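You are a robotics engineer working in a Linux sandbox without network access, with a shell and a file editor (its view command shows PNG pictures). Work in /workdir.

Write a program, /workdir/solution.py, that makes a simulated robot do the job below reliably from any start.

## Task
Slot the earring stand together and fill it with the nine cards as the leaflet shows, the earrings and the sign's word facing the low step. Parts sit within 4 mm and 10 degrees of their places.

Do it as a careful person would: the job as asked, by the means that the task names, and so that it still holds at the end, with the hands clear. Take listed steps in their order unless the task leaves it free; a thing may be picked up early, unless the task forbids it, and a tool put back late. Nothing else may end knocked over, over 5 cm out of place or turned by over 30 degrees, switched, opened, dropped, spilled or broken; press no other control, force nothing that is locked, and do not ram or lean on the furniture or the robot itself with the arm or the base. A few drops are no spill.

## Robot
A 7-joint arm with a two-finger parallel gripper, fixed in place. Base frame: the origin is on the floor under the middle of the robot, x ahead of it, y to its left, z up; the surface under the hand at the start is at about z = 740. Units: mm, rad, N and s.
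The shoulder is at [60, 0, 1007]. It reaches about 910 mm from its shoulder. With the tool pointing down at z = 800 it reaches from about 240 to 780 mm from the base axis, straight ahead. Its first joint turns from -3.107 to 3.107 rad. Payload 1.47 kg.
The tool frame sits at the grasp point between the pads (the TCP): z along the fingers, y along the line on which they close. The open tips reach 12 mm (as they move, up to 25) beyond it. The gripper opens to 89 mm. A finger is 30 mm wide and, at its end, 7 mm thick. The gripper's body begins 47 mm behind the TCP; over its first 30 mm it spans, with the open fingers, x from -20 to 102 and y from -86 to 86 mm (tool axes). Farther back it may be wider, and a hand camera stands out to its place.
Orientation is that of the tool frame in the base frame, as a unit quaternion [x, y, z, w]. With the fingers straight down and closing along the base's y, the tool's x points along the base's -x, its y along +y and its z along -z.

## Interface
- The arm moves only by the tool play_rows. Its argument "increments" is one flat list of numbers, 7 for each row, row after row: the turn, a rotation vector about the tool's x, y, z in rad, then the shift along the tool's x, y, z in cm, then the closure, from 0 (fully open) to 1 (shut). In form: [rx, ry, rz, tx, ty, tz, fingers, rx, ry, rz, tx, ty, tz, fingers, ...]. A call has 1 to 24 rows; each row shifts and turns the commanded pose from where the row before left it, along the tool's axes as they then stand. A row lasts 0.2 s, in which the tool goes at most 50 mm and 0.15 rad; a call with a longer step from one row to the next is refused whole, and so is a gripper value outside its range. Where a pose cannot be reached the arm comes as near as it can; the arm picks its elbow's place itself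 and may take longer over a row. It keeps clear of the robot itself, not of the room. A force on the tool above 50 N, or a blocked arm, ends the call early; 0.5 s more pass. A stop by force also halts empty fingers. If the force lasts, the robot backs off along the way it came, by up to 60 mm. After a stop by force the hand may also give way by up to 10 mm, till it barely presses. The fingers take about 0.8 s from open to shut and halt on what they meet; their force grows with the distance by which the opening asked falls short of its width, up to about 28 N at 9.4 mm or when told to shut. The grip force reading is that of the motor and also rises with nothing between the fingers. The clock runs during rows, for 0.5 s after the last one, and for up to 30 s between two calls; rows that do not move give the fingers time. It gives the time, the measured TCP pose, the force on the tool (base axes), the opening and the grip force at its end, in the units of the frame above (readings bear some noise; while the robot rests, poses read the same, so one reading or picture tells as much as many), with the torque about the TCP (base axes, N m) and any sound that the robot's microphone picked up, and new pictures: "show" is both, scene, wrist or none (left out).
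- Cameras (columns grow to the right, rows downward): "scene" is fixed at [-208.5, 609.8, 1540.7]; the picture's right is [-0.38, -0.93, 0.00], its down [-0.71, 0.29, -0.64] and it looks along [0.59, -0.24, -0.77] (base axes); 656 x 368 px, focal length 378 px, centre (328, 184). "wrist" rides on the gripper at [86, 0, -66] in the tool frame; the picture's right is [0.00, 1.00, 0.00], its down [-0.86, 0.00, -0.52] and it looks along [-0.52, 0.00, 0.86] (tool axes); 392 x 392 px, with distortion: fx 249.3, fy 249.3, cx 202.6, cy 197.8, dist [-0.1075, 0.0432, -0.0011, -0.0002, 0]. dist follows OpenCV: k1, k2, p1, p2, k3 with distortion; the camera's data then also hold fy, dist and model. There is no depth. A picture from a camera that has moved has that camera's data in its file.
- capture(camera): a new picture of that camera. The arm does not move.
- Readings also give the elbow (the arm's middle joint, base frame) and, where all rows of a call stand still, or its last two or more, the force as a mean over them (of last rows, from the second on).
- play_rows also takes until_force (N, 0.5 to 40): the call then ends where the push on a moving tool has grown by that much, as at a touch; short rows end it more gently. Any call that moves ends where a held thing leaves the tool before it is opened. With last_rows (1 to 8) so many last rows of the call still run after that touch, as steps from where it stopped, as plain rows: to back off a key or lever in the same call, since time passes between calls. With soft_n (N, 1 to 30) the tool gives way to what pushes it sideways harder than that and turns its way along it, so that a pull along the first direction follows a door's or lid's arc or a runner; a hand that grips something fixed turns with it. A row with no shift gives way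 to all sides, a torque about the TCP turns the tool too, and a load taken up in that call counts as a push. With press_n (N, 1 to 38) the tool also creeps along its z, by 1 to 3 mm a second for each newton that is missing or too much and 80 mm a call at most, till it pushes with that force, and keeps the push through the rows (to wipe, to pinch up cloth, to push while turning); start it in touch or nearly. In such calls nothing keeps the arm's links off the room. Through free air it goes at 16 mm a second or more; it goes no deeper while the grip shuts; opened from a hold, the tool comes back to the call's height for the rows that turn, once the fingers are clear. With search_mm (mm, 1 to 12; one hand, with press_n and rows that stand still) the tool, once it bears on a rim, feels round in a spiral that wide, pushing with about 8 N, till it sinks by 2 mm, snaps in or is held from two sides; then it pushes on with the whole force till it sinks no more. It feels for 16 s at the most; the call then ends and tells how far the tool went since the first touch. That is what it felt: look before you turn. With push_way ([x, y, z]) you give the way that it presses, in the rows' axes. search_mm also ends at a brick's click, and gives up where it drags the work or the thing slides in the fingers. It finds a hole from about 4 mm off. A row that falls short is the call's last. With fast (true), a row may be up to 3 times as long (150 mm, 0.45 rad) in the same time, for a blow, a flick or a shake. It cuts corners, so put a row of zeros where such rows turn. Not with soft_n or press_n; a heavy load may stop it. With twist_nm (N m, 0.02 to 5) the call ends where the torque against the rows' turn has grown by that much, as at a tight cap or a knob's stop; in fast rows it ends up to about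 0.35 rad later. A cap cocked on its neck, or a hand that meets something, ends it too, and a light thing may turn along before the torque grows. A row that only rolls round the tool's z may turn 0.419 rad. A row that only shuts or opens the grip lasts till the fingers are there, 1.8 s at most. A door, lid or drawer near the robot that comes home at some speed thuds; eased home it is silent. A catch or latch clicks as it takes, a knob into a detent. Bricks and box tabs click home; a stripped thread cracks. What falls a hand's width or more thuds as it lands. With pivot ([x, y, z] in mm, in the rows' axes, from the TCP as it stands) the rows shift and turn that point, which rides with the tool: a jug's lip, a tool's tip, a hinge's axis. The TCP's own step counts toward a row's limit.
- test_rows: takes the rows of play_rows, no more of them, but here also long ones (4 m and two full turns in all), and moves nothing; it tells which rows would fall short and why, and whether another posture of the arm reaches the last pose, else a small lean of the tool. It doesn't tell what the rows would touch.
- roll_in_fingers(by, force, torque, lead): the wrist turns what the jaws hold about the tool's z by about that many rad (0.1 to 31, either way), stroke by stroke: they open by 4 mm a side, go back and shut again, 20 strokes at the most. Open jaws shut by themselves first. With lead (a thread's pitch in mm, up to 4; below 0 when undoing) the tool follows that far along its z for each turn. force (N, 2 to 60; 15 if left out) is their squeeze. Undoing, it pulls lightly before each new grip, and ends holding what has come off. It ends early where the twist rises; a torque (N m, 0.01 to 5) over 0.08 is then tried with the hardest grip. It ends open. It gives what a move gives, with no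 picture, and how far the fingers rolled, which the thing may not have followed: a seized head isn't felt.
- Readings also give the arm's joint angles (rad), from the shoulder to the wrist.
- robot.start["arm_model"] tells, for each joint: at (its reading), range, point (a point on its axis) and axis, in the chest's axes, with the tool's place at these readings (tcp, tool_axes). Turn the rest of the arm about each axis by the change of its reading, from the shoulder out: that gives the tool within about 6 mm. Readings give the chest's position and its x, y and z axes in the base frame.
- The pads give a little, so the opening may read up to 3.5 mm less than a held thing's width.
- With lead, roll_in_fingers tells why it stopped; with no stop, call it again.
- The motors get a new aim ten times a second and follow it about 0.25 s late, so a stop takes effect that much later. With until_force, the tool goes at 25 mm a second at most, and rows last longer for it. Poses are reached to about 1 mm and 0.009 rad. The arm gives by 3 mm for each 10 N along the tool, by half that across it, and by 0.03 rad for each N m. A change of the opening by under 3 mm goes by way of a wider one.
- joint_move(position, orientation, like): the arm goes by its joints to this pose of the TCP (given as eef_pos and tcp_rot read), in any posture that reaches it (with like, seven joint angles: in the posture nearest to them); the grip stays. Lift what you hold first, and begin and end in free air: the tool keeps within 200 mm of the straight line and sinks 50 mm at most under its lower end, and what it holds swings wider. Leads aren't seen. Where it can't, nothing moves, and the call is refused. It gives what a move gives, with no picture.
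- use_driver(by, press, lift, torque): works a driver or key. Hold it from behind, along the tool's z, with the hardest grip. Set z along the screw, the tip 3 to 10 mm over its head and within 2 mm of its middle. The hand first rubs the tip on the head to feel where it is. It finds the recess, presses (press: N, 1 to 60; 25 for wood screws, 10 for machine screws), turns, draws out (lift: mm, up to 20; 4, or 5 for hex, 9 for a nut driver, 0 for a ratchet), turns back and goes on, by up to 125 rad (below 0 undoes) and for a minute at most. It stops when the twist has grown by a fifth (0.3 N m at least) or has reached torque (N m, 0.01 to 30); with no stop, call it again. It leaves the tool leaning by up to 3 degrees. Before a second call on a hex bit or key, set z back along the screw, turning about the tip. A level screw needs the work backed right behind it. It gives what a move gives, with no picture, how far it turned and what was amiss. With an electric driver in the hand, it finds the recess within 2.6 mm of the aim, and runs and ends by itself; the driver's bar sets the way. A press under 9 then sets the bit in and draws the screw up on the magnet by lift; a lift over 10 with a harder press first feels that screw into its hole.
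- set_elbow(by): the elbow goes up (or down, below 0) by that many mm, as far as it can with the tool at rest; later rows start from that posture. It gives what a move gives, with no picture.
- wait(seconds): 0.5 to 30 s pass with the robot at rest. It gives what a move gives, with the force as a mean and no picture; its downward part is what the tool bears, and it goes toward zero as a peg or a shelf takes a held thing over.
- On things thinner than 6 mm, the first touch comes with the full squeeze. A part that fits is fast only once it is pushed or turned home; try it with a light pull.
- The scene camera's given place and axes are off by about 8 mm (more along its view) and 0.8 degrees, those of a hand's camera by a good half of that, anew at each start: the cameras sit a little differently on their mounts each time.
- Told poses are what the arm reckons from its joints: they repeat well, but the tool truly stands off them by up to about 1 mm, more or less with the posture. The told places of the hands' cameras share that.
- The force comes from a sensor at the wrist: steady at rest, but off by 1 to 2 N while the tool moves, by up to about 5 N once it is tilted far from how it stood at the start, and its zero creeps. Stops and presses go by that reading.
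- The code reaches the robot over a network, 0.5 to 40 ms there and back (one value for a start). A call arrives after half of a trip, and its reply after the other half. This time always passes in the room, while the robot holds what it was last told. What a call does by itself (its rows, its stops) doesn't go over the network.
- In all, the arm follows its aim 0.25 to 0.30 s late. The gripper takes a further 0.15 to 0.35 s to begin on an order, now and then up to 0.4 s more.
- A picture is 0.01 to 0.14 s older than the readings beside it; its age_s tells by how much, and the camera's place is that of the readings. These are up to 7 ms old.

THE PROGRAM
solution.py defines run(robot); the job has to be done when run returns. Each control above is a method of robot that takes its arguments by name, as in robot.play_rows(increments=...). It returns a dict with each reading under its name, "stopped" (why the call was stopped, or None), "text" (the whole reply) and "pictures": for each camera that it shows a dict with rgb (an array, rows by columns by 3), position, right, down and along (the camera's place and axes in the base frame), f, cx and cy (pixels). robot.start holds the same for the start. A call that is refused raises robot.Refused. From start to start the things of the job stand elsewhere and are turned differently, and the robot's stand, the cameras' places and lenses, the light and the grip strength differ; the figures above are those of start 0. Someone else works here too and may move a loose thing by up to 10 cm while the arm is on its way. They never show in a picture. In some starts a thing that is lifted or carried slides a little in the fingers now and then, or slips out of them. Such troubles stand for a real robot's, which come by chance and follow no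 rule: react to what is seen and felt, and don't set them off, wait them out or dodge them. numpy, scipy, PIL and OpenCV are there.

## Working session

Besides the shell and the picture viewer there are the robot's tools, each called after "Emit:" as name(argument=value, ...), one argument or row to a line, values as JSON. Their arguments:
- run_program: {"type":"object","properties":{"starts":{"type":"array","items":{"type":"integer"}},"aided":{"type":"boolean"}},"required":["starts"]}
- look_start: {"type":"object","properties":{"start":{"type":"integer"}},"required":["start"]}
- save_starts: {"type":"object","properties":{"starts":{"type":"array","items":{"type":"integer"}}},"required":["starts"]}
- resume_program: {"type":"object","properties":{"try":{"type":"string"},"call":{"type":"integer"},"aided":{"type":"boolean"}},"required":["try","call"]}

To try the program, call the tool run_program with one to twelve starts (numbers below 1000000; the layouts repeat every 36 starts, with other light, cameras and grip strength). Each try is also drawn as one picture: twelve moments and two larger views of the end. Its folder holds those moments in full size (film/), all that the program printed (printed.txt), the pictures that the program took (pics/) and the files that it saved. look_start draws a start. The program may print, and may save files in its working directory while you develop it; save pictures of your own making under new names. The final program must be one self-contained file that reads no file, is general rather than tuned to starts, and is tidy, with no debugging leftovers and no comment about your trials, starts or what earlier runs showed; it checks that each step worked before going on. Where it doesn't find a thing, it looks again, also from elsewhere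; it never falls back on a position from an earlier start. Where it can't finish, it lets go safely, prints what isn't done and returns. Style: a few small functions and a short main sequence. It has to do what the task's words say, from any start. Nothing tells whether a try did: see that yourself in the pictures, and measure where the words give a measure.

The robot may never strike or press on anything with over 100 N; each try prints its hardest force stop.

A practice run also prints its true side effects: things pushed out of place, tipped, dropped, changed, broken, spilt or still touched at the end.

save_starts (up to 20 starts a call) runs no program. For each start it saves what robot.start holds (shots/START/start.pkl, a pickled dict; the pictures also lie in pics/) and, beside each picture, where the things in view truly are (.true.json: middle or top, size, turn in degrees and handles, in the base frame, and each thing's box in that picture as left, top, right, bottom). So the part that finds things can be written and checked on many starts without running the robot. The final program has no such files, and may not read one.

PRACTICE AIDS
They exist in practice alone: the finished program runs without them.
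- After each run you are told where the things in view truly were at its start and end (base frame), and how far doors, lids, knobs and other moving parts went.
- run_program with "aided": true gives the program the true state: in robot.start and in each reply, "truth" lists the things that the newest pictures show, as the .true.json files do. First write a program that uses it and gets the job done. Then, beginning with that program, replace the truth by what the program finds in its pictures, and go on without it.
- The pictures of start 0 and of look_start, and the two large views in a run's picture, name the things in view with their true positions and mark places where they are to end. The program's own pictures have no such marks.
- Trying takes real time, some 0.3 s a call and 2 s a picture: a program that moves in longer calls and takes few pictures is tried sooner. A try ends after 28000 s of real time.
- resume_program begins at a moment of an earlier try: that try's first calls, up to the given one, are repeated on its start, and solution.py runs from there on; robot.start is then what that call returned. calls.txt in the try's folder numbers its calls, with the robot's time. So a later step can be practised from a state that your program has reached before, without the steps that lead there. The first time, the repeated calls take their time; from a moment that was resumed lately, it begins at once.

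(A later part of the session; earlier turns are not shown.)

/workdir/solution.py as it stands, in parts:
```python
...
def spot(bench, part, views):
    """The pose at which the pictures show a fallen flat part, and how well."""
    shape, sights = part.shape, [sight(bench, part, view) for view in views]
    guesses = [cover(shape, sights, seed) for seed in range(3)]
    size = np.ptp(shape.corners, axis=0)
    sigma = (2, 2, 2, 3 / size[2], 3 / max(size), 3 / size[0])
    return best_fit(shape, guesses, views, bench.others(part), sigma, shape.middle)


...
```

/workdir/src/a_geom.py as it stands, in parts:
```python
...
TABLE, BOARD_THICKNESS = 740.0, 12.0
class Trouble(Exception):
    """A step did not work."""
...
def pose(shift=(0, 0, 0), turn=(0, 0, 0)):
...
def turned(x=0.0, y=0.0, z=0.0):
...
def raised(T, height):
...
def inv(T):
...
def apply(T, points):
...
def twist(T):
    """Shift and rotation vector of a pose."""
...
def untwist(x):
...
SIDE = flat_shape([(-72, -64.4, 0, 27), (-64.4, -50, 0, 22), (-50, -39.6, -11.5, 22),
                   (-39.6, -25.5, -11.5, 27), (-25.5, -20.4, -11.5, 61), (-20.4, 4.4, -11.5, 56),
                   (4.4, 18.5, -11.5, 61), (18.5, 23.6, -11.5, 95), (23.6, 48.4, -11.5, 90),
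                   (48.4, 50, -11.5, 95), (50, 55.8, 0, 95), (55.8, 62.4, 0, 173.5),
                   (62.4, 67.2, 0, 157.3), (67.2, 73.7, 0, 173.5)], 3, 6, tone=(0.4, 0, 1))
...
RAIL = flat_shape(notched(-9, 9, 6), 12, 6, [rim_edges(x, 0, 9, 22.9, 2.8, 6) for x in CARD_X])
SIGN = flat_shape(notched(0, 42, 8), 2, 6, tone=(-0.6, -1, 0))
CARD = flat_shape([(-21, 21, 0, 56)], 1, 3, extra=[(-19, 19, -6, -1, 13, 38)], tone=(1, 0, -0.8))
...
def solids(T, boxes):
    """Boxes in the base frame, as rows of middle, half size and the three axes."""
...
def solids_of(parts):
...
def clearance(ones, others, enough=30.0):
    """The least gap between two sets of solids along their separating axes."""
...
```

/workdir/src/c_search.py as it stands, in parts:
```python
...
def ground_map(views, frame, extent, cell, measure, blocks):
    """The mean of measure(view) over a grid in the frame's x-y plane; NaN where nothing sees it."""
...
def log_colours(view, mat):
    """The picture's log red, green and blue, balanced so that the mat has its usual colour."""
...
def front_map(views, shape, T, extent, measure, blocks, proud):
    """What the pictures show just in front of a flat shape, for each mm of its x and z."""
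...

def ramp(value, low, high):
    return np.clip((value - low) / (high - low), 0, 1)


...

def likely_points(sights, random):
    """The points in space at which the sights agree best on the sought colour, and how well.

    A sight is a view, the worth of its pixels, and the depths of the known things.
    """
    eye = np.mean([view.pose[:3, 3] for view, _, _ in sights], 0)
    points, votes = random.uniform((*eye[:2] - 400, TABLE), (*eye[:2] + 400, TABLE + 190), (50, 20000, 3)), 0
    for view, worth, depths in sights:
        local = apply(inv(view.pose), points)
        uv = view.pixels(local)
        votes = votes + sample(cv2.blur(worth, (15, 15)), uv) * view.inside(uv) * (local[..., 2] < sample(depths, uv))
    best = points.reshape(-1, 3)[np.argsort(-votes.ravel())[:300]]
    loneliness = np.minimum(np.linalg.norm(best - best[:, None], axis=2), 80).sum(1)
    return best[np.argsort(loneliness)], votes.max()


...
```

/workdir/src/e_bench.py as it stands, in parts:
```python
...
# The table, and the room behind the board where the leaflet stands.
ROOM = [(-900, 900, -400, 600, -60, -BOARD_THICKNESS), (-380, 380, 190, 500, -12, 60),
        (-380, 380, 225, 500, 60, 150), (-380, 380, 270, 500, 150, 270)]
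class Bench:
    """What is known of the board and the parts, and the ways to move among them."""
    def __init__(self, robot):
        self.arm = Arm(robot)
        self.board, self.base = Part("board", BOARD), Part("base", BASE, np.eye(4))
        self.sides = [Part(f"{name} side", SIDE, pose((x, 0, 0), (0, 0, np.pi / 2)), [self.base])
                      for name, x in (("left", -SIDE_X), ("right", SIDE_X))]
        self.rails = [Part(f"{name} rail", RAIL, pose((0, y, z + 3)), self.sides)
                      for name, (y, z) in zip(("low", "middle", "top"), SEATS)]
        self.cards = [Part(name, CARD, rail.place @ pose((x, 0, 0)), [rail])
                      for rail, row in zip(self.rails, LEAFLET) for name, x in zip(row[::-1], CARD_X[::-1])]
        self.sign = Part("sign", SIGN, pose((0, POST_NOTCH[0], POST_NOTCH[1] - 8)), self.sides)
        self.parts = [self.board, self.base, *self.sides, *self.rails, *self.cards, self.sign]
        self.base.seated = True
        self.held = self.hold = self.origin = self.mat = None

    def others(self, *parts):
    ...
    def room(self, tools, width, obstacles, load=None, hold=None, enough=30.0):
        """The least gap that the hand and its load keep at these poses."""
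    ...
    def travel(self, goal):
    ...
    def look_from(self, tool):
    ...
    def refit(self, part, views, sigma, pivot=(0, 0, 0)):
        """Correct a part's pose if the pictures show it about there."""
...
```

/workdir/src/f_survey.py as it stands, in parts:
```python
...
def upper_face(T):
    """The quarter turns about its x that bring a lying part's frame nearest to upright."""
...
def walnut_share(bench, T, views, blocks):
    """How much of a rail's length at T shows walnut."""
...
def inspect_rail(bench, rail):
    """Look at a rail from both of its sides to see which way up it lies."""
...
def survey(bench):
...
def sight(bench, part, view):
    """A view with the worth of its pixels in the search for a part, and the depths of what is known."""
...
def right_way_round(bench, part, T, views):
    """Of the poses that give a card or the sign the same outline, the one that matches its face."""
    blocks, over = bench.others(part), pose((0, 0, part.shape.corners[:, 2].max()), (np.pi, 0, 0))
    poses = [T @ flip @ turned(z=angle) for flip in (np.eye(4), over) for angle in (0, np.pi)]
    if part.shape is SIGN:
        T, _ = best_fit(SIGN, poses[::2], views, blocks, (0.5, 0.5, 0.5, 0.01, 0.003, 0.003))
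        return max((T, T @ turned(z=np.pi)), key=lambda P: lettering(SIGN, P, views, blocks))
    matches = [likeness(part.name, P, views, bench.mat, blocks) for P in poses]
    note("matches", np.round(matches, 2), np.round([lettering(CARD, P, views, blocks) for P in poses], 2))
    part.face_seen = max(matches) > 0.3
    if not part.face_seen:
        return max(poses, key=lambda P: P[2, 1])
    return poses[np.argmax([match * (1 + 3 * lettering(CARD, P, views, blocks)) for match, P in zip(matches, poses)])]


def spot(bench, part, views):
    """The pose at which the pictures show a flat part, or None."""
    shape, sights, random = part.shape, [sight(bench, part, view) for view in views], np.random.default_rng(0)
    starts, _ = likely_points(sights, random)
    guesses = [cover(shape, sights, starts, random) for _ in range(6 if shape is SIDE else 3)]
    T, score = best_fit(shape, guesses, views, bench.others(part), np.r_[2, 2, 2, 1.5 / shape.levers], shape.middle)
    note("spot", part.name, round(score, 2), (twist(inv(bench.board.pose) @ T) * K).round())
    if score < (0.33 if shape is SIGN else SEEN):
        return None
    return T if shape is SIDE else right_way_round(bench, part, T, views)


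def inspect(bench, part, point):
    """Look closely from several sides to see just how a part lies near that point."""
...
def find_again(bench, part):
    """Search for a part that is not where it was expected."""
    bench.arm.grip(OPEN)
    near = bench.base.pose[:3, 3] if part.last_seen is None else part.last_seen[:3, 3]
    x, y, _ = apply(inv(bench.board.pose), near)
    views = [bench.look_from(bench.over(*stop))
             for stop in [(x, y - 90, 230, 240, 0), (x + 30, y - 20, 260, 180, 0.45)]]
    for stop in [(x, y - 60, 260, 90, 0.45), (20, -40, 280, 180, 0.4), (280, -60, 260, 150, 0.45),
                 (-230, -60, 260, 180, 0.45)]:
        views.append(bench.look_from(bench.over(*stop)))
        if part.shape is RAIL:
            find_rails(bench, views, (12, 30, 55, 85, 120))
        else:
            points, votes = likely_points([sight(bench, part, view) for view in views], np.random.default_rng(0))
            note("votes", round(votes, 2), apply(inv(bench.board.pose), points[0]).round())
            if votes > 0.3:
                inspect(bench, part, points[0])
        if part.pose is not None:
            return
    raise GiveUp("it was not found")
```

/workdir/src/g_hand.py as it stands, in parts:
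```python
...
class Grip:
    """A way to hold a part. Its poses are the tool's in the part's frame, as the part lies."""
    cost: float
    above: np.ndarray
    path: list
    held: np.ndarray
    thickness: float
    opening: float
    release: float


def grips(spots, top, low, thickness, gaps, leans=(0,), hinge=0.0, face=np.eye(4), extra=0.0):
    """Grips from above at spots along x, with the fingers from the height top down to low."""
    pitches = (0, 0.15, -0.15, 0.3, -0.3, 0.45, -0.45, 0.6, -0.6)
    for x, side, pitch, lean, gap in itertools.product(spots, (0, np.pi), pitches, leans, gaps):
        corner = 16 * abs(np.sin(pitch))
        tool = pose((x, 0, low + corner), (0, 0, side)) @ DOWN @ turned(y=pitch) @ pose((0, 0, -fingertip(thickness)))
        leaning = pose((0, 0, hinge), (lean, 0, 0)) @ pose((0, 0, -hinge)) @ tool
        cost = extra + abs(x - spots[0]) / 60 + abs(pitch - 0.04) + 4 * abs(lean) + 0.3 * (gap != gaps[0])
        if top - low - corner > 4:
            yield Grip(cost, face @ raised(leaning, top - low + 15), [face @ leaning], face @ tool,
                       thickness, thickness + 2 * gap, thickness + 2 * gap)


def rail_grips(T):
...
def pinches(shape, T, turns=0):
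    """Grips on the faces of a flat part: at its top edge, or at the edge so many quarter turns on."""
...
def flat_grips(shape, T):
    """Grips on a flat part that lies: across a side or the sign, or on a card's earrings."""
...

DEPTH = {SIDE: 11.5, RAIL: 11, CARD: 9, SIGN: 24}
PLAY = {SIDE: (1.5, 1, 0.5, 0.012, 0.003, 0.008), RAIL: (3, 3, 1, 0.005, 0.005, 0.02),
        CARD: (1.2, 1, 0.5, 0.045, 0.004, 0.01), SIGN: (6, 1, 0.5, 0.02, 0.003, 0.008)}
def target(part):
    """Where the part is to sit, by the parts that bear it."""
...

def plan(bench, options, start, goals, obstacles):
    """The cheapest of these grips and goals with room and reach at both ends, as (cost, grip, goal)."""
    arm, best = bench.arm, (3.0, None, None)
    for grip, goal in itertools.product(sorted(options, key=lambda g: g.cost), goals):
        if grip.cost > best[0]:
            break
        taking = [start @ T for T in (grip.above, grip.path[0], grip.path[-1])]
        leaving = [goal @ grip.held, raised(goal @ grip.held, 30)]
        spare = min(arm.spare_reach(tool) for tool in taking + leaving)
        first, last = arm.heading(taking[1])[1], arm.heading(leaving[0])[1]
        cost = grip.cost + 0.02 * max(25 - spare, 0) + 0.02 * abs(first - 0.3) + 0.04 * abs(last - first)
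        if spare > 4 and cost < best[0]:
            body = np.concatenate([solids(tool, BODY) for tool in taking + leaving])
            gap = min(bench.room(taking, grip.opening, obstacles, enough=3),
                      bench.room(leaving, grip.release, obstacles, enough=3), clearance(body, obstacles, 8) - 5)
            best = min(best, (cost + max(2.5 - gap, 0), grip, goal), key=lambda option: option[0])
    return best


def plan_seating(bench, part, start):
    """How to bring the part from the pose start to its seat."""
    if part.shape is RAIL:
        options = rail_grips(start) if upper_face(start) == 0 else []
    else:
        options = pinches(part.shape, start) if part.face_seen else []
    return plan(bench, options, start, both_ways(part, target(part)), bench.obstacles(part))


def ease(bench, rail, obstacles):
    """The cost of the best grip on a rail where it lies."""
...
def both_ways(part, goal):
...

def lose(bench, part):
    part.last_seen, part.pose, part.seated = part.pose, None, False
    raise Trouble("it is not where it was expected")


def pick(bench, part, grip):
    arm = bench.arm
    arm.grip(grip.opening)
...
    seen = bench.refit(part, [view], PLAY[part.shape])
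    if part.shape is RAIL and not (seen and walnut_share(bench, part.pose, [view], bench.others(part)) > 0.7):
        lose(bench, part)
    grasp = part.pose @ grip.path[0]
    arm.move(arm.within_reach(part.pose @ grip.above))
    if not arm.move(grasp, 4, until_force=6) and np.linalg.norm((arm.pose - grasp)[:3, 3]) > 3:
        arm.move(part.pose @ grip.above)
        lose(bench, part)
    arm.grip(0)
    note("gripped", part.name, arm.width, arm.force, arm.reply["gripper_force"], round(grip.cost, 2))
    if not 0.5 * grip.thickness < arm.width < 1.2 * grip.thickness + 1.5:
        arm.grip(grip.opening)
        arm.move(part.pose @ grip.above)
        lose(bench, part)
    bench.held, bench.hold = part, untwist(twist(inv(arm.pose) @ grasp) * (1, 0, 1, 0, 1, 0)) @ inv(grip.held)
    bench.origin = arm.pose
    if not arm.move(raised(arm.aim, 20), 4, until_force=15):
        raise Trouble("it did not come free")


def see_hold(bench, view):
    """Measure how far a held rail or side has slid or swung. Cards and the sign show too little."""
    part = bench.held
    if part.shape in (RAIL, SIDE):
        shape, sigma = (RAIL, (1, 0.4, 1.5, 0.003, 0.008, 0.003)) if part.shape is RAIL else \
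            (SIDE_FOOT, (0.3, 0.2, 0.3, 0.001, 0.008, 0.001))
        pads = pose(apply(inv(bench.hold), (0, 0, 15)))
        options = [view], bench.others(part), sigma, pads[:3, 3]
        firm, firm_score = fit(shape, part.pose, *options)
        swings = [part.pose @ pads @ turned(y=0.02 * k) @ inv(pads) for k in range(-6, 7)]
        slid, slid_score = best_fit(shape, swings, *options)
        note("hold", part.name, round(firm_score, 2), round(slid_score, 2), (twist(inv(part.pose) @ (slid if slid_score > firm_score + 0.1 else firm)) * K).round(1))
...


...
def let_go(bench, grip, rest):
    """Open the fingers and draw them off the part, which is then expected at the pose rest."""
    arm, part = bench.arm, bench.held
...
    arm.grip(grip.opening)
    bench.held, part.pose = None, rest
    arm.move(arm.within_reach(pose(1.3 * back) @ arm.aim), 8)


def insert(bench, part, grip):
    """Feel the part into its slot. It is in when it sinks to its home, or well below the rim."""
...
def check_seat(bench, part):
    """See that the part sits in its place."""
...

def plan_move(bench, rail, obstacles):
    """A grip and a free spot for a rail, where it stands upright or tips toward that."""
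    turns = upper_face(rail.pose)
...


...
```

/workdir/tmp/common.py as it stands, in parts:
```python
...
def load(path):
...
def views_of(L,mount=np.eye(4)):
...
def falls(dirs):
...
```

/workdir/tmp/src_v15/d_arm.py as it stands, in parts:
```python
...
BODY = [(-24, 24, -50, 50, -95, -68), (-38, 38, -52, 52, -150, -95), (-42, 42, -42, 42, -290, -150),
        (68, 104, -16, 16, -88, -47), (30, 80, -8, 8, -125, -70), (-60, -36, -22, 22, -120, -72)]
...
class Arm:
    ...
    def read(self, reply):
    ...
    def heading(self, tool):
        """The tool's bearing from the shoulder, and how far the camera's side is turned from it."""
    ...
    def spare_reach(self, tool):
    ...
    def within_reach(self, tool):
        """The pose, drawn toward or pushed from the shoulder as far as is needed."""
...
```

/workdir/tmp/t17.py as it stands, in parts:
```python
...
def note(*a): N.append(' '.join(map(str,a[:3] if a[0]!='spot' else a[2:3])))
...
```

```bash
cd /workdir && python - <<'E'
p='src/g_hand.py'; s=open(p).read()
s=s.replace('''    opening: float
    release: float
''','''    opening: float
    release: float
    retreat: np.ndarray
''')
s=s.replace("thickness, thickness + 2 * gap, thickness + 2 * gap)","thickness, thickness + 2 * gap, thickness + 2 * gap, face[:3, 2] * 1.3 * (top - low + 15))")
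a=s.index('def plan(bench'); b=s.index('def plan_seating')
s=s[:a]+'''def strain(bench, tools, width, obstacles):
    """What it costs to have the hand at these poses, for want of reach or room."""
    spare = min(bench.arm.spare_reach(tool) for tool in tools)
    if spare < 4:
        return np.inf
    body = np.concatenate([solids(tool, BODY) for tool in tools])
    gap = min(bench.room(tools, width, obstacles, enough=3), clearance(body, obstacles, 8) - 5)
    return 0.02 * max(25 - spare, 0) + max(2.5 - gap, 0)


def plan(bench, options, start, goals, obstacles):
    """The cheapest of these grips and goals with room and reach at both ends, as (cost, grip, goal)."""
    best = (3.0, None, None)
    for grip in sorted(options, key=lambda g: g.cost):
        if grip.cost > best[0]:
            break
        taking = strain(bench, [start @ T for T in (grip.above, grip.path[0], grip.path[-1])], grip.opening, obstacles)
        for goal in goals * int(grip.cost + taking < best[0]):
            leaving = strain(bench, [goal @ grip.held, raised(goal @ grip.held, 30)], grip.release, obstacles)
            first, last = (bench.arm.heading(tool)[1] for tool in (start @ grip.path[0], goal @ grip.held))
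            cost = grip.cost + max(taking, leaving) + 0.02 * abs(first - 0.3) + 0.04 * abs(last - first)
            best = min(best, (cost, grip, goal), key=lambda option: option[0])
    return best


'''+s[b:]
a=s.index('def pick('); b=s.index('def see_hold')
s=s[:a]+'''def feel_along(arm, path):
    """Go through the poses, giving way to whatever pushes back."""
    rest, give = arm.force, np.zeros(3)
    for tool in path:
        arm.move(pose(give) @ tool, 3, until_force=4)
        push = arm.force - rest
        give += 0.4 * push * (np.linalg.norm(push) > 0.8)


def pick(bench, part, grip):
    arm = bench.arm
    arm.grip(grip.opening)
    view = bench.look_from(part.pose @ grip.above)
    seen = bench.refit(part, [view], PLAY[part.shape])
    if part.shape is RAIL and not (seen and walnut_share(bench, part.pose, [view], bench.others(part)) > 0.7):
        lose(bench, part)
    above, path = arm.within_reach(part.pose @ grip.above), [part.pose @ T for T in grip.path]
    arm.move(above)
    if not arm.move(path[0], 4, until_force=6) and np.linalg.norm((arm.pose - path[0])[:3, 3]) > 3:
        arm.move(above)
        lose(bench, part)
    feel_along(arm, path[1:])
    arm.grip(0)
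    note("gripped", part.name, arm.width, arm.force, arm.reply["gripper_force"], round(grip.cost, 2), len(path))
    if not 0.5 * grip.thickness < arm.width < 1.2 * grip.thickness + (7 if part.shape is CARD else 1.5):
        arm.grip(grip.opening)
        arm.move(arm.within_reach(arm.aim @ pose((0, 0, -30))), 5)
        lose(bench, part)
    bench.held, bench.hold = part, untwist(twist(inv(arm.pose) @ path[-1]) * (1, 0, 1, 0, 1, 0)) @ inv(grip.held)
    bench.origin = arm.pose
    if not arm.move(raised(arm.aim, 20), 4, until_force=15):
        raise Trouble("it did not come free")


def free_spots(bench):
    """Level frames on the mat and on the base where there may be room to put a part down."""
    return [bench.board.pose @ pose((x, y, 0)) for x, y in ((0, -130), (245, -95))] + [bench.base.pose @ pose((20, 0, 0))]


def square_up(bench, grip):
    """Stand the held part on its bottom edge and grip it afresh."""
    arm, part = bench.arm, bench.held
    upright = raised(pose(-part.place[:3, 3]) @ part.place, -part.shape.corners[:, 2].min())
    stands = [spot @ upright for spot in free_spots(bench)]
    tools = [raised(stand @ inv(bench.hold), 10) for stand in stands]
    tool = max(tools, key=lambda T: min(arm.spare_reach(raised(T, 15)), 8)
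               + bench.room([T], grip.release, bench.obstacles(part), part, bench.hold, 8))
    bench.travel(raised(tool, 15))
    arm.move(raised(tool, -16), 3, until_force=3)
    stand = raised(tool @ bench.hold, -10)
    note("squared", (arm.pose @ bench.hold - stand)[:3, 3].round(1))
    arm.grip(grip.thickness + 6)
    arm.move(stand @ grip.held, 3, until_force=3)
    arm.grip(0)
    bench.hold, bench.origin = inv(arm.pose) @ stand, arm.pose
    if arm.width < 0.5 * grip.thickness or not arm.move(raised(arm.aim, 20), 4):
        raise Trouble("it slipped out")


'''+s[b:]
s=s.replace('''    back = (arm.aim @ bench.hold)[:3, :3] @ (grip.above - grip.path[0])[:3, 3]
    arm.grip(grip.opening)''','''    back = (arm.aim @ bench.hold)[:3, :3] @ grip.retreat
    arm.grip(grip.release)''').replace("pose(1.3 * back)","pose(back)")
a=s.index('def plan_move')
s=s[:a]+'''def rail_moves(bench, rail):
    """Grips and goals that stand a rail upright on a free spot, or tip it toward that."""
    turns = upper_face(rail.pose)
    roll = (0, -0.62, -2.0, 0.62)[turns]
    lowest = 12 * abs(np.sin(roll)) + 9 * abs(np.cos(roll))
    spots = [(x, y) for x in (245, 0, 130) for y in (-125, -70, -150, -100, -45)]
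    for drop, (x, y) in itertools.product((0.5, 6, 12, 20) if turns else (0.5,), spots):
        goals = [T @ turned(x=roll) for T in both_ways(rail, bench.board.pose @ pose((x, y, lowest + drop)))]
        if clearance(solids(goals[0], RAIL.boxes), bench.others(rail, bench.board)) > 22:
            yield rail_grips(rail.pose), goals


def plate_moves(bench, part):
    """Grips and goals that lay a flat part with its top edge over a ledge, or else flat and face up."""
    shape, board, obstacles = part.shape, bench.board.pose, bench.obstacles(part)
    ledges = [board @ pose((x, -180, 0)) for x in (0, 245, 130)]
    ledges += [board @ pose((360, -75, 0), (0, 0, np.pi / 2)), bench.base.pose @ pose((20, -80, 0))]
    jutting = (pose((0, -80 if shape is SIDE else -13, shape.plate[0, 3] + 0.5), (np.pi / 2, 0, 0))
               @ turned(z=np.pi * (part.pose[2, 1] < 0)) @ pose((0, 0, -shape.corners[:, 2].max())))
    goals = [ledge @ jutting for ledge in ledges]
    if part.face_seen and abs(part.pose[2, 1]) > 0.5:
        yield flat_grips(shape, part.pose), [T for T in goals if clearance(solids(raised(T, 4), shape.boxes), obstacles) > 3
                                             and plan_seating(bench, part, T)[0] < EASY]
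    for slope, turns in itertools.product((0.45, 0.7, 0.95), range(4)):
        face = turned(y=turns * np.pi / 2)
        hinge = face @ pose((0, 0, apply(inv(face), shape.corners)[:, 2].min()))
        middle = (shape.corners.min(0) + shape.corners.max(0)) * (0.5, 0, 0.5)
        flat = [spot @ pose((0, 0, shape.plate[0, 3] + 1), (0, 0, k * np.pi / 4)) @ turned(x=-np.pi / 2) @ pose(-middle)
                for spot in free_spots(bench) for k in range(8)]
        yield pinches(shape, part.pose, turns), [T @ hinge @ turned(x=slope) @ inv(hinge) for T in flat
                                                 if clearance(solids(raised(T, 6), shape.boxes), obstacles) > 6]


def plan_move(bench, part):
    """How to lay a part down so that it is easier to take, as (cost, grip, goal)."""
    best = (3.0, None, None)
    for options, goals in (rail_moves if part.shape is RAIL else plate_moves)(bench, part):
        best = min(best, plan(bench, options, part.pose, goals, bench.obstacles(part)), key=lambda option: option[0])
        if best[0] < 0.9:
            break
    return best


def move(bench, part, grip, goal):
    """Lay a part down at the goal and see how it has come to lie."""
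    note("move", part.name, round(grip.cost, 2), grip.thickness, len(grip.path), (twist(inv(bench.board.pose) @ goal) * K).round())
    pick(bench, part, grip)
    bench.travel(raised(goal @ inv(bench.hold), 15))
    bench.arm.move(goal @ inv(bench.hold), 2, until_force=4)
    let_go(bench, grip, raised(goal, bench.board.pose[2, 3] + 10 - goal[2, 3]) if part.shape is RAIL else goal)
    part.last_seen = goal
    inspect(bench, part, apply(goal, part.shape.middle))


def free_rails(bench):
    """Move the rails that the sides would shut in."""
    for rail in bench.rails:
        if rail.pose is None:
            find_again(bench, rail)
        now = bench.obstacles(rail, *bench.sides)
        later = np.concatenate([now] + [solids(target(side), SIDE.boxes) for side in bench.sides])
        if ease(bench, rail, later) > max(ease(bench, rail, now) + 0.3, 0.8):
            _, grip, goal = plan_move(bench, rail)
            if grip:
                move(bench, rail, grip, goal)


def choose_rail(bench, rail):
    """Of the loose rails, take the handiest one for this seat."""
    loose = [other for other in bench.rails if other.pose is not None and not other.seated]
    handiest = min(loose, key=lambda other: upper_face(other.pose) % 2 + ease(bench, other, bench.obstacles(other)))
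    rail.pose, handiest.pose = handiest.pose, rail.pose
    if rail.last_seen is not None or rail.pose[2, 2] < 1 - 1e-9:
        rail.last_seen = rail.pose
        inspect_rail(bench, rail)


def make_ready(bench, part):
    """Lay the part anew until it can be brought to its seat. Gives the grip and the goal for that."""
    for _ in range(4):
        if part.pose is None:
            raise Trouble("it was not seen")
        cost, grip, goal = plan_seating(bench, part, part.pose)
        move_cost, move_grip, move_goal = plan_move(bench, part) if cost > EASY else (cost, None, None)
        if grip and cost < move_cost + 0.3:
            return grip, goal
        if not move_grip:
            break
        move(bench, part, move_grip, move_goal)
    lose(bench, part, "there is no room to grip it")


def recover(bench):
    """Leave the hand empty and clear: put back what it still holds."""
    arm, part = bench.arm, bench.held
    if part and arm.width > 1:
        bench.travel(raised(bench.origin, 25))
        arm.move(bench.origin, 2, until_force=5)
        arm.grip(arm.width + 10)
    if part:
        part.last_seen, part.pose, bench.held = arm.pose @ bench.hold, None, None
    arm.move(arm.within_reach(raised(arm.aim, 45)), 10)


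def put_in(bench, part):
    if part.pose is None:
        find_again(bench, part)
    if part.shape is SIDE:
        free_rails(bench)
    if part.face_seen and np.linalg.norm((part.pose - target(part))[:3, 3]) < 4:
        return check_seat(bench, part)
    if part.shape is RAIL:
        choose_rail(bench, part)
    grip, goal = make_ready(bench, part)
    pick(bench, part, grip)
    flip = inv(target(part)) @ goal
    grip, bench.hold = replace(grip, held=flip @ grip.held), bench.hold @ flip
    if len(grip.path) > 1:
        square_up(bench, grip)
    insert(bench, part, grip)
    check_seat(bench, part)


def place(bench, part):
    """Put a part in, with further tries if that goes wrong."""
    for _ in range(6):
        try:
            if not part.seated:
                put_in(bench, part)
        except Trouble as trouble:
            print(f"{part.name}: {trouble}")
            recover(bench)
        except GiveUp as trouble:
            print(f"{part.name}: {trouble}")
            break


def run(robot):
    bench = Bench(robot)
    try:
        survey(bench)
        for part in bench.parts[2:]:
            if all(support.seated for support in part.supports):
                place(bench, part)
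    except (Trouble, GiveUp) as trouble:
        print(trouble)
    bench.arm.move(bench.arm.within_reach(raised(bench.arm.aim, 60)))
    missing = [part.name for part in bench.parts[2:] if not part.seated]
    print("Not done: " + ", ".join(missing) if missing else "The stand is complete.")
'''
s=s.replace('''def lose(bench, part):
    part.last_seen, part.pose, part.seated = part.pose, None, False
    raise Trouble("it is not where it was expected")''','''def lose(bench, part, why="it is not where it was expected"):
    part.last_seen, part.pose, part.seated = part.pose, None, False
    raise Trouble(why)''')
s=s.replace("DEPTH = {","EASY = 1.5\nDEPTH = {")
open(p,'w').write(s)
E
cat > tmp/t18.py <<'E'
exec(open('tmp/common.py').read())
F=pickle.load(open('tmp/fallen.pkl','rb'))
def desc(b,p,r):
    c,g,goal=r
    if not g: return '   -   '
    tool=inv(b.board.pose)@p.pose@g.path[0]
    return f'{c:.2f} t{g.thickness:.0f} n{len(g.path)} z{tool[:3,2].round(1)} e{g.retreat.round()[::2]}'
for f in falls(sorted(glob.glob('runs/01[56]_*'))):
    if f['tag'] not in F: continue
    b,p=f['bench'],f['part']; p.pose=F[f['tag']]; p.face_seen=p.shape is not CARD or p.pose[2,1]<0; t=time.time()
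    a=plan_seating(b,p,p.pose); t1=time.time(); m=plan_move(b,p)
    print(f['tag'],p.name,'| seat',desc(b,p,a),'| move',desc(b,p,m),m[1] and apply(inv(b.board.pose)@m[2],p.shape.middle).round(),'%.0f %.0fs'%(t1-t,time.time()-t1))
E
export OMP_NUM_THREADS=1 OPENBLAS_NUM_THREADS=1; python tmp/t17.py | grep -E "sign|side|matches \[0\.[1-9]" | cut -c1-190; python tmp/t18.py
```

```text
44:275 sign         2.00 [  8. -10.  10.] | [-0.3  1.   0.4] tilt 91/90 back-up 1.0 -0.0 0.47
46:142 red disc     2.00 [ 6. 10.  9.] | [ 1.5 -0.1  1.4] tilt 51/51 back-up -0.8 0.6 0.73 matches [0.76 0.   0.   0.77] [-0.1   0.    0.    0.25]
46:274 sign         0.98 [ 54. -50.   3.] | [ 0.5 -0.   1.3] tilt 0/0 back-up -0.0 -1.0 0.57
48:126 teal disc    2.00 [ 7.  6. 10.] | [3.4 2.3 0.6] tilt 47/41 back-up -0.7 0.7 0.65 matches [0.71 0.   0.   0.53] [-0.1   0.    0.   -0.01]
48:206 yellow drop  1.96 [11. -4.  1.] | [1.2 1.2 2. ] tilt 85/86 back-up -0.7 0.7 0.69 matches [0.32 0.   0.   0.64] [-0.1   0.    0.    0.23]
48:288 sign         2.00 [-2.  7.  8.] | [1.4 1.  1.3] tilt 116/116 back-up 0.9 -0.4 0.49
57:270 sign         0.88 [ 46. -39.   2.] | [ 1.6 -0.2  0.1] tilt 0/0 back-up 0.0 -1.0 0.64
58:33 left side    2.00 [ 39. -50.   8.] | [ 0.3 -0.7  0.6] tilt 89/89 back-up -0.9 -0.3 0.7
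59:110 left side    0.25 [-47. -42.  25.] | [ 0.1 -1.7  0.7] tilt 83/83 back-up -0.1 -0.0 0.66
60:55 left side    2.00 [ 16. -74.  24.] | [-0.7 -1.4  0.5] tilt 90/90 back-up -0.9 -0.3 0.71
61:50 right side   2.00 [ 10.  10. -52.] 0.3
62:50 right side   2.00 [ 39. -33.  25.] | [ 1.  -0.3  0.9] tilt 90/90 back-up -1.0 0.0 0.67
63:33 left side    2.00 [ 30. -34.  22.] | [-1.2  0.9  0.5] tilt 90/90 back-up -1.0 -0.0 0.76
44:101 yellow disc | seat    -    | move 0.58 t2 n7 z[-0.   0.9 -0.5] e[ 0. 40.] [   0. -127.   14.] 0 0s
44:126 teal disc | seat    -    | move    -    None 0 2s
44:188 teal drop | seat    -    | move    -    None 0 2s
44:253 yellow bar | seat    -    | move    -    None 0 2s
44:275 sign | seat    -    | move 1.19 t42 n1 z[ 0.  0. -1.] e[0. 0.] [   0. -166.    3.] 2 8s
46:103 yellow disc | seat    -    | move    -    None 0 2s
46:142 red disc | seat    -    | move 0.12 t22 n1 z[ 0.   0.6 -0.8] e[0. 0.] [345. -75.   2.] 0 1s
46:178 yellow drop | seat    -    | move 0.35 t2 n7 z[-0.2  0.9 -0.5] e[-40.  -0.] [242. -98.  16.] 0 3s
46:217 teal bar | seat    -    | move 0.62 t2 n9 z[-0.   0.2 -1. ] e[ 0. 40.] [  -0. -127.   14.] 0 0s
46:274 sign | seat    -    | move 0.66 t4 n1 z[-0.4 -0.  -0.9] e[ 0. 52.] [  -0. -118.   16.] 0 1s
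48:126 teal disc | seat    -    | move    -    None 0 3s
48:152 red disc | seat    -    | move    -    None 0 3s
48:179 red drop | seat    -    | move 0.66 t2 n11 z[-0.1  0.1 -1. ] e[ 0. 40.] [ 240. -100.   20.] 0 1s
48:206 yellow drop | seat    -    | move    -    None 0 4s
48:288 sign | seat    -    | move 0.68 t4 n11 z[ 0.  -0.1 -1. ] e[  0. -52.] [251. -95.  25.] 2 8s
57:147 red drop | seat    -    | move 0.36 t2 n7 z[-0.  -0.4 -0.9] e[  0. -40.] [   0. -127.   14.] 0 1s
57:170 yellow drop | seat    -    | move    -    None 0 2s
57:231 red bar | seat    -    | move 1.07 t2 n11 z[ 0. -0. -1.] e[-40.  -0.] [ 245. -100.   16.] 0 3s
57:270 sign | seat 0.31 t4 n1 z[-0.1 -0.  -1. ] e[ 0. 52.] | move 0.21 t4 n1 z[-0.1 -0.  -1. ] e[ 0. 52.] [   0. -118.   16.] 0 2s
58:33 left side | seat    -    | move 0.22 t6 n5 z[-0.   0.8 -0.6] e[-66.  -0.] [35. 20. 47.] 0 0s
59:110 left side | seat    -    | move 0.50 t6 n1 z[ 0.   0.9 -0.3] e[  0. -66.] [ 29. -14.  68.] 0 0s
60:55 left side | seat    -    | move 0.34 t72 n1 z[-0. -0. -1.] e[0. 0.] [  5. -53.  21.] 0 0s
62:50 right side | seat    -    | move 0.17 t72 n1 z[ 0.   0.2 -1. ] e[0. 0.] [  5. -54.  21.] 0 0s
63:33 left side | seat    -    | move 0.11 t72 n1 z[-0. -0. -1.] e[0. 0.] [  4. -53.  21.] 0 0s
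```

```bash
cd /workdir && cat > tmp/t19.py <<'E'
exec(open('tmp/common.py').read())
seen=set()
for f in falls(sorted(glob.glob('runs/01[56]_*'))):
    if f['dir'] in seen: continue
    seen.add(f['dir']); b=f['bench']; L=load(f['dir']+'/log.pkl'); V=views_of(L,b.arm.mount)[:7]
    m=ground_map(V,raised(b.board.pose,-12),(-350,351,-300,-185),1,lambda v:(lambda r,g,b:r-b)(*log_colours(v,b.mat)),solids_of([]))
    print(f['dir'],[int(-300+np.argmax(np.nanmean(m[:,i:i+30],1)>0.25)) for i in (50,200,350,600)],apply(inv(b.board.pose),b.arm.shoulder).round())
E
python tmp/t19.py 2>&1 | grep runs
```

```text
runs/015_start44 [-300, -219, -220, -219] [ 148. -523.  254.]
runs/015_start46 [-286, -216, -217, -218] [ 196. -574.  254.]
runs/015_start48 [-223, -216, -217, -216] [  48. -524.  253.]
runs/015_start57 [-249, -218, -218, -218] [ 197. -523.  254.]
runs/016_start58 [-300, -217, -218, -220] [  97. -473.  254.]
runs/016_start59 [-300, -300, -222, -211] [ 146. -473.  254.]
runs/016_start60 [-300, -217, -215, -218] [  47. -572.  254.]
runs/016_start61 [-240, -218, -219, -217] [  47. -524.  254.]
runs/016_start62 [-256, -218, -222, -218] [ 147. -473.  254.]
runs/016_start63 [-232, -219, -220, -219] [ 148. -622.  254.]
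```

```bash
cd /workdir && python - <<'E'
p='src/e_bench.py'; s=open(p).read()
s=s.replace("ROOM = [(-900, 900, -400, 600, -60, -BOARD_THICKNESS),","ROOM = [(-900, 900, -221, 600, -200, -BOARD_THICKNESS),")
s=s.replace("self.held = self.hold = self.origin = self.mat = None","self.held = self.hold = self.origin = self.mat = None\n        self.random = np.random.default_rng(0)")
open(p,'w').write(s)
p='src/f_survey.py'; s=open(p).read()
s=s.replace("shape, sights, random = part.shape, [sight(bench, part, view) for view in views], np.random.default_rng(0)","shape, sights = part.shape, [sight(bench, part, view) for view in views]")
s=s.replace("likely_points(sights, random)","likely_points(sights, bench.random)").replace("starts, random) for","starts, bench.random) for").replace("views], np.random.default_rng(0))","views], bench.random)")
s=s.replace("lettering(SIGN, P, views, blocks)","lettering(SIGN, P, views, bench.mat, blocks)").replace("lettering(CARD, P, views, blocks)","lettering(CARD, P, views, bench.mat, blocks)")
open(p,'w').write(s)
p='src/c_search.py'; s=open(p).read()
a=s.index('WORDS = '); b=s.index('def ramp')
s=s[:a]+'''def ink(r, g, b):
    return 1.0 * (cv2.morphologyEx(g, cv2.MORPH_BLACKHAT, np.ones((7, 7))) > 0.06)


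WORDS = {CARD: ((-15, 16, 46, 54), ink), SIGN: ((-45, 45, 16, 30), lambda r, g, b: 1.0 * (g - r < 0.12))}


def lettering(shape, T, views, mat, blocks):
    """How plainly the pictures show letters where a card or the sign at T has them; 0 if unseen."""
    extent, colour = WORDS[shape]
    shown = front_map(views, shape, T, extent, lambda view: colour(*log_colours(view, mat)), blocks, 0.2)
    return np.nansum(shown - 0.1) / shown.size


'''+s[b:]
open(p,'w').write(s)
p='src/g_hand.py'; s=open(p).read()
s=s.replace("itertools.product((0.45, 0.7, 0.95), range(4))","itertools.product((0.45, 0.7, 0.95), (0, 2, 1, 3, 0.5, 1.5, 2.5, 3.5))")
s=s.replace("best = (3.0, None, None)","best = (4.0, None, None)")
open(p,'w').write(s)
E
export OMP_NUM_THREADS=1 OPENBLAS_NUM_THREADS=1; python tmp/t17.py | grep -E "sign|side|matches \[0\.[1-9]" | cut -c1-20,42-190; python tmp/t18.py
```

```text
44:275 sign          | [-0.3  1.   0.4] tilt 91/90 back-up 1.0 -0.0 0.47
46:142 red disc     [ 1.5 -0.1  1.4] tilt 51/51 back-up -0.8 0.6 0.73 matches [0.76 0.   0.   0.77] [-0.1   0.    0.    0.23]
46:274 sign          | [ 0.5 -0.   1.3] tilt 0/0 back-up 0.0 1.0 0.57
48:126 teal disc    [3.4 2.3 0.6] tilt 133/41 back-up -0.7 0.7 0.65 matches [0.71 0.   0.   0.53] [-0.1   0.    0.   -0.03]
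48:206 yellow drop  [1.2 1.2 2. ] tilt 85/86 back-up -0.7 0.7 0.69 matches [0.32 0.   0.   0.64] [-0.1   0.    0.    0.23]
48:288 sign          | [1.4 1.  1.3] tilt 116/116 back-up 0.9 -0.4 0.48
57:270 sign          | [ 1.6 -0.2  0.1] tilt 0/0 back-up -0.0 1.0 0.64
58:33 left side    2| [ 0.3 -0.7  0.6] tilt 89/89 back-up -0.9 -0.3 0.7
59:110 left side     | [ 0.1 -1.7  0.7] tilt 83/83 back-up -0.1 -0.0 0.66
60:55 left side    2| [-0.7 -1.4  0.5] tilt 90/90 back-up -0.9 -0.3 0.71
61:50 right side   20.3
62:50 right side   2| [ 1.  -0.3  0.9] tilt 90/90 back-up -1.0 0.0 0.67
63:33 left side    2| [-1.2  0.9  0.5] tilt 90/90 back-up -1.0 -0.0 0.76
44:101 yellow disc | seat    -    | move 0.58 t2 n7 z[-0.   0.9 -0.5] e[ 0. 40.] [   0. -127.   14.] 0 0s
44:126 teal disc | seat    -    | move    -    None 0 4s
44:188 teal drop | seat    -    | move    -    None 0 4s
44:253 yellow bar | seat    -    | move    -    None 0 3s
44:275 sign | seat    -    | move 1.19 t42 n1 z[ 0.  0. -1.] e[0. 0.] [   0. -166.    3.] 1 10s
46:103 yellow disc | seat    -    | move 0.65 t2 n7 z[ 0.   1.  -0.3] e[ 0. 40.] [  -0. -127.   14.] 0 0s
46:142 red disc | seat    -    | move 0.12 t22 n1 z[ 0.   0.6 -0.8] e[0. 0.] [345. -75.   2.] 0 1s
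46:178 yellow drop | seat    -    | move 0.17 t2 n1 z[ 0.5  0.8 -0.2] e[-28. -28.] [  -2. -128.   17.] 0 3s
46:217 teal bar | seat    -    | move 0.62 t2 n9 z[-0.   0.2 -1. ] e[ 0. 40.] [  -0. -127.   14.] 0 0s
46:274 sign | seat 0.65 t4 n1 z[-0.4 -0.  -0.9] e[ 0. 52.] | move 0.66 t4 n1 z[-0.4 -0.  -0.9] e[ 0. 52.] [ 245. -107.   16.] 0 1s
48:126 teal disc | seat    -    | move    -    None 0 6s
48:152 red disc | seat    -    | move 2.22 t2 n11 z[ 0.4 -0.1 -0.9] e[-28. -28.] [245. -81.  30.] 0 6s
48:179 red drop | seat    -    | move 0.27 t2 n5 z[-0.7  0.5 -0.5] e[28. 28.] [242. -95.  17.] 0 1s
48:206 yellow drop | seat    -    | move    -    None 0 6s
48:288 sign | seat    -    | move 0.68 t4 n11 z[ 0.  -0.1 -1. ] e[  0. -52.] [251. -95.  25.] 2 10s
57:147 red drop | seat    -    | move 0.36 t2 n7 z[-0.  -0.4 -0.9] e[  0. -40.] [   0. -127.   14.] 0 0s
57:170 yellow drop | seat    -    | move    -    None 0 3s
57:231 red bar | seat    -    | move 1.07 t2 n11 z[ 0. -0. -1.] e[-40.  -0.] [ 245. -100.   16.] 0 6s
57:270 sign | seat 0.21 t4 n1 z[-0.1 -0.  -1. ] e[ 0. 52.] | move 0.23 t4 n1 z[-0.1 -0.  -1. ] e[ 0. 52.] [ 245. -107.   16.] 0 2s
58:33 left side | seat    -    | move 0.22 t6 n5 z[-0.   0.8 -0.6] e[-66.  -0.] [35. 20. 47.] 0 0s
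59:110 left side | seat    -    | move 0.50 t6 n1 z[ 0.   0.9 -0.3] e[  0. -66.] [ 29. -14.  68.] 0 0s
60:55 left side | seat    -    | move 0.34 t72 n1 z[-0. -0. -1.] e[0. 0.] [  5. -53.  21.] 0 0s
62:50 right side | seat    -    | move 0.17 t72 n1 z[ 0.   0.2 -1. ] e[0. 0.] [  5. -54.  21.] 0 0s
63:33 left side | seat    -    | move 0.11 t72 n1 z[-0. -0. -1.] e[0. 0.] [  4. -53.  21.] 0 0s
```

```bash
cd /workdir && cat > tmp/t20.py <<'E'
exec(open('tmp/common.py').read())
F=pickle.load(open('tmp/fallen.pkl','rb'))
for f in falls(sorted(set(d for a in sys.argv[1:] for d in glob.glob('runs/01[56]_start'+a.split(':')[0])))):
    if f['tag'] not in sys.argv[1:]: continue
    b,p=f['bench'],f['part']; p.pose=T=F[f['tag']]; ob=b.obstacles(p); print(f['tag'],p.name,'lean',T[2,1].round(2))
    for nm,gs in [('flat',flat_grips(p.shape,T))]+[(k,pinches(p.shape,T,k)) for k in (0,2,1,3,.5,1.5,2.5,3.5)]:
        R=[]
        for g in gs:
            tl=[T@x for x in (g.above,g.path[0],g.path[-1])]
            R.append((g.cost+strain(b,tl,g.opening,ob),g.cost,len(g.path),[round(b.room([t],g.opening,ob),1) for t in tl],(inv(b.board.pose)@tl[1])[:3,2].round(1)))
        if R:
            r=min(R,key=lambda r:r[0]); print('  ',nm,'%.1f %.1f'%r[:2],r[2],[float(x) for x in r[3]],r[4])
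E
python tmp/t20.py 44:188 44:253 48:206 57:231 58:33
```

```text
44:188 teal drop lean 0.97
   0 10.4 1.0 11 [9.6, -6.9, 9.1] [-0.6  0.4 -0.7]
   2 7.2 1.0 11 [13.1, -3.6, 14.9] [ 0.2 -0.3 -0.9]
   1 39.1 0.6 11 [-36.0, -25.6, -21.0] [-0.5 -0.4 -0.7]
   3 9.3 1.0 11 [13.6, -5.8, 6.1] [ 0.1  0.4 -0.9]
   0.5 33.4 0.5 9 [-25.4, -20.0, -18.5] [-0.9 -0.1 -0.5]
   1.5 30.0 0.6 11 [-21.8, -21.8, 7.5] [-0.1 -0.5 -0.8]
   2.5 6.5 1.0 11 [18.8, -2.9, 7.0] [ 0.3  0.1 -0.9]
   3.5 7.9 1.0 11 [14.1, -4.3, 4.7] [-0.2  0.5 -0.8]
44:253 yellow bar lean 0.91
   0 10.1 1.0 11 [13.0, -6.6, 27.2] [ 0.2  0.8 -0.6]
   2 10.1 1.0 11 [13.0, -6.5, 27.0] [-0.2 -0.1 -1. ]
   1 7.1 1.0 11 [12.6, -3.5, 15.1] [-0.5  0.6 -0.7]
   3 4.3 1.0 11 [13.1, -0.8, 15.2] [ 0.5  0.1 -0.9]
   0.5 7.8 1.0 11 [18.2, -4.3, 30.0] [-0.2  0.8 -0.6]
   1.5 7.3 0.7 9 [8.0, -4.1, 21.3] [-0.7  0.1 -0.7]
   2.5 8.0 1.0 11 [18.0, -4.5, 30.0] [ 0.2 -0.1 -1. ]
   3.5 9.7 1.0 11 [13.0, -6.1, 30.0] [ 0.5  0.5 -0.7]
48:206 yellow drop lean -0.72
   flat 6.6 0.6 1 [2.1, -3.5, -3.5] [ 0.1  0.2 -1. ]
   0 15.1 1.2 9 [-11.4, -10.7, -11.2] [-0.7  0.5 -0.5]
   2 8.4 1.0 11 [8.1, -4.8, 2.5] [ 0.6  0.6 -0.6]
   1 13.7 0.5 9 [4.3, -10.7, 4.6] [-0.  1.  0.]
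   3 11.3 0.5 9 [11.9, -8.3, 7.4] [ 0.1 -0.1 -1. ]
   0.5 17.5 0.5 7 [-7.2, -14.5, -12.2] [-0.6  0.8  0. ]
   1.5 21.0 1.0 11 [0.9, -17.5, 16.0] [ 0.4  0.9 -0.3]
   2.5 15.2 1.0 11 [6.9, -11.6, 18.6] [ 0.4  0.3 -0.8]
   3.5 12.1 1.0 11 [-3.0, -8.5, 3.3] [-0.3  0.3 -0.9]
57:231 red bar lean -0.86
   flat 3.2 0.5 1 [1.9, -0.2, -0.2] [-0.   0.1 -1. ]
   0 42.3 1.0 9 [-26.3, -33.8, -33.4] [-0.8  0.  -0.6]
   2 11.4 0.6 11 [-0.5, -8.3, 5.4] [ 0.3  0.6 -0.7]
   1 19.5 1.0 11 [-5.6, -15.9, 5.9] [-0.4  0.8 -0.4]
   3 1.0 1.0 11 [19.7, 4.9, 6.3] [ 0. -0. -1.]
   0.5 24.9 0.6 11 [-16.7, -21.7, -0.8] [-0.7  0.5 -0.5]
   1.5 29.1 1.0 11 [-9.1, -25.6, 18.1] [ 0.   0.8 -0.5]
   2.5 3.2 1.0 11 [22.0, 0.3, 14.1] [ 0.3  0.2 -0.9]
   3.5 27.5 1.0 11 [-17.1, -22.7, 5.8] [-0.4 -0.1 -0.9]
58:33 left side lean -0.94
   flat 0.3 0.3 1 [29.0, 11.9, 11.9] [-0. -0. -1.]
   0 47.5 0.6 1 [-39.1, -39.5, -39.5] [ 0.8  0.6 -0.2]
   2 30.5 0.6 11 [-7.3, -22.3, -0.3] [-0.5 -0.3 -0.8]
   1 inf 0.0 1 [-143.2, -126.3, -126.3] [ 0.  -0.9  0.3]
   3 0.2 0.2 5 [28.0, 11.8, 20.9] [-0.   0.8 -0.6]
   0.5 inf 0.0 1 [-116.0, -104.6, -104.6] [ 0.7 -0.6  0.2]
   1.5 inf 0.0 1 [-124.5, -112.0, -112.0] [-0.7 -0.7  0.2]
   2.5 0.2 0.2 5 [16.3, 9.1, 30.0] [-0.7  0.5 -0.5]
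   3.5 11.6 1.0 9 [9.4, -8.1, -7.2] [ 0.5  0.3 -0.8]
```

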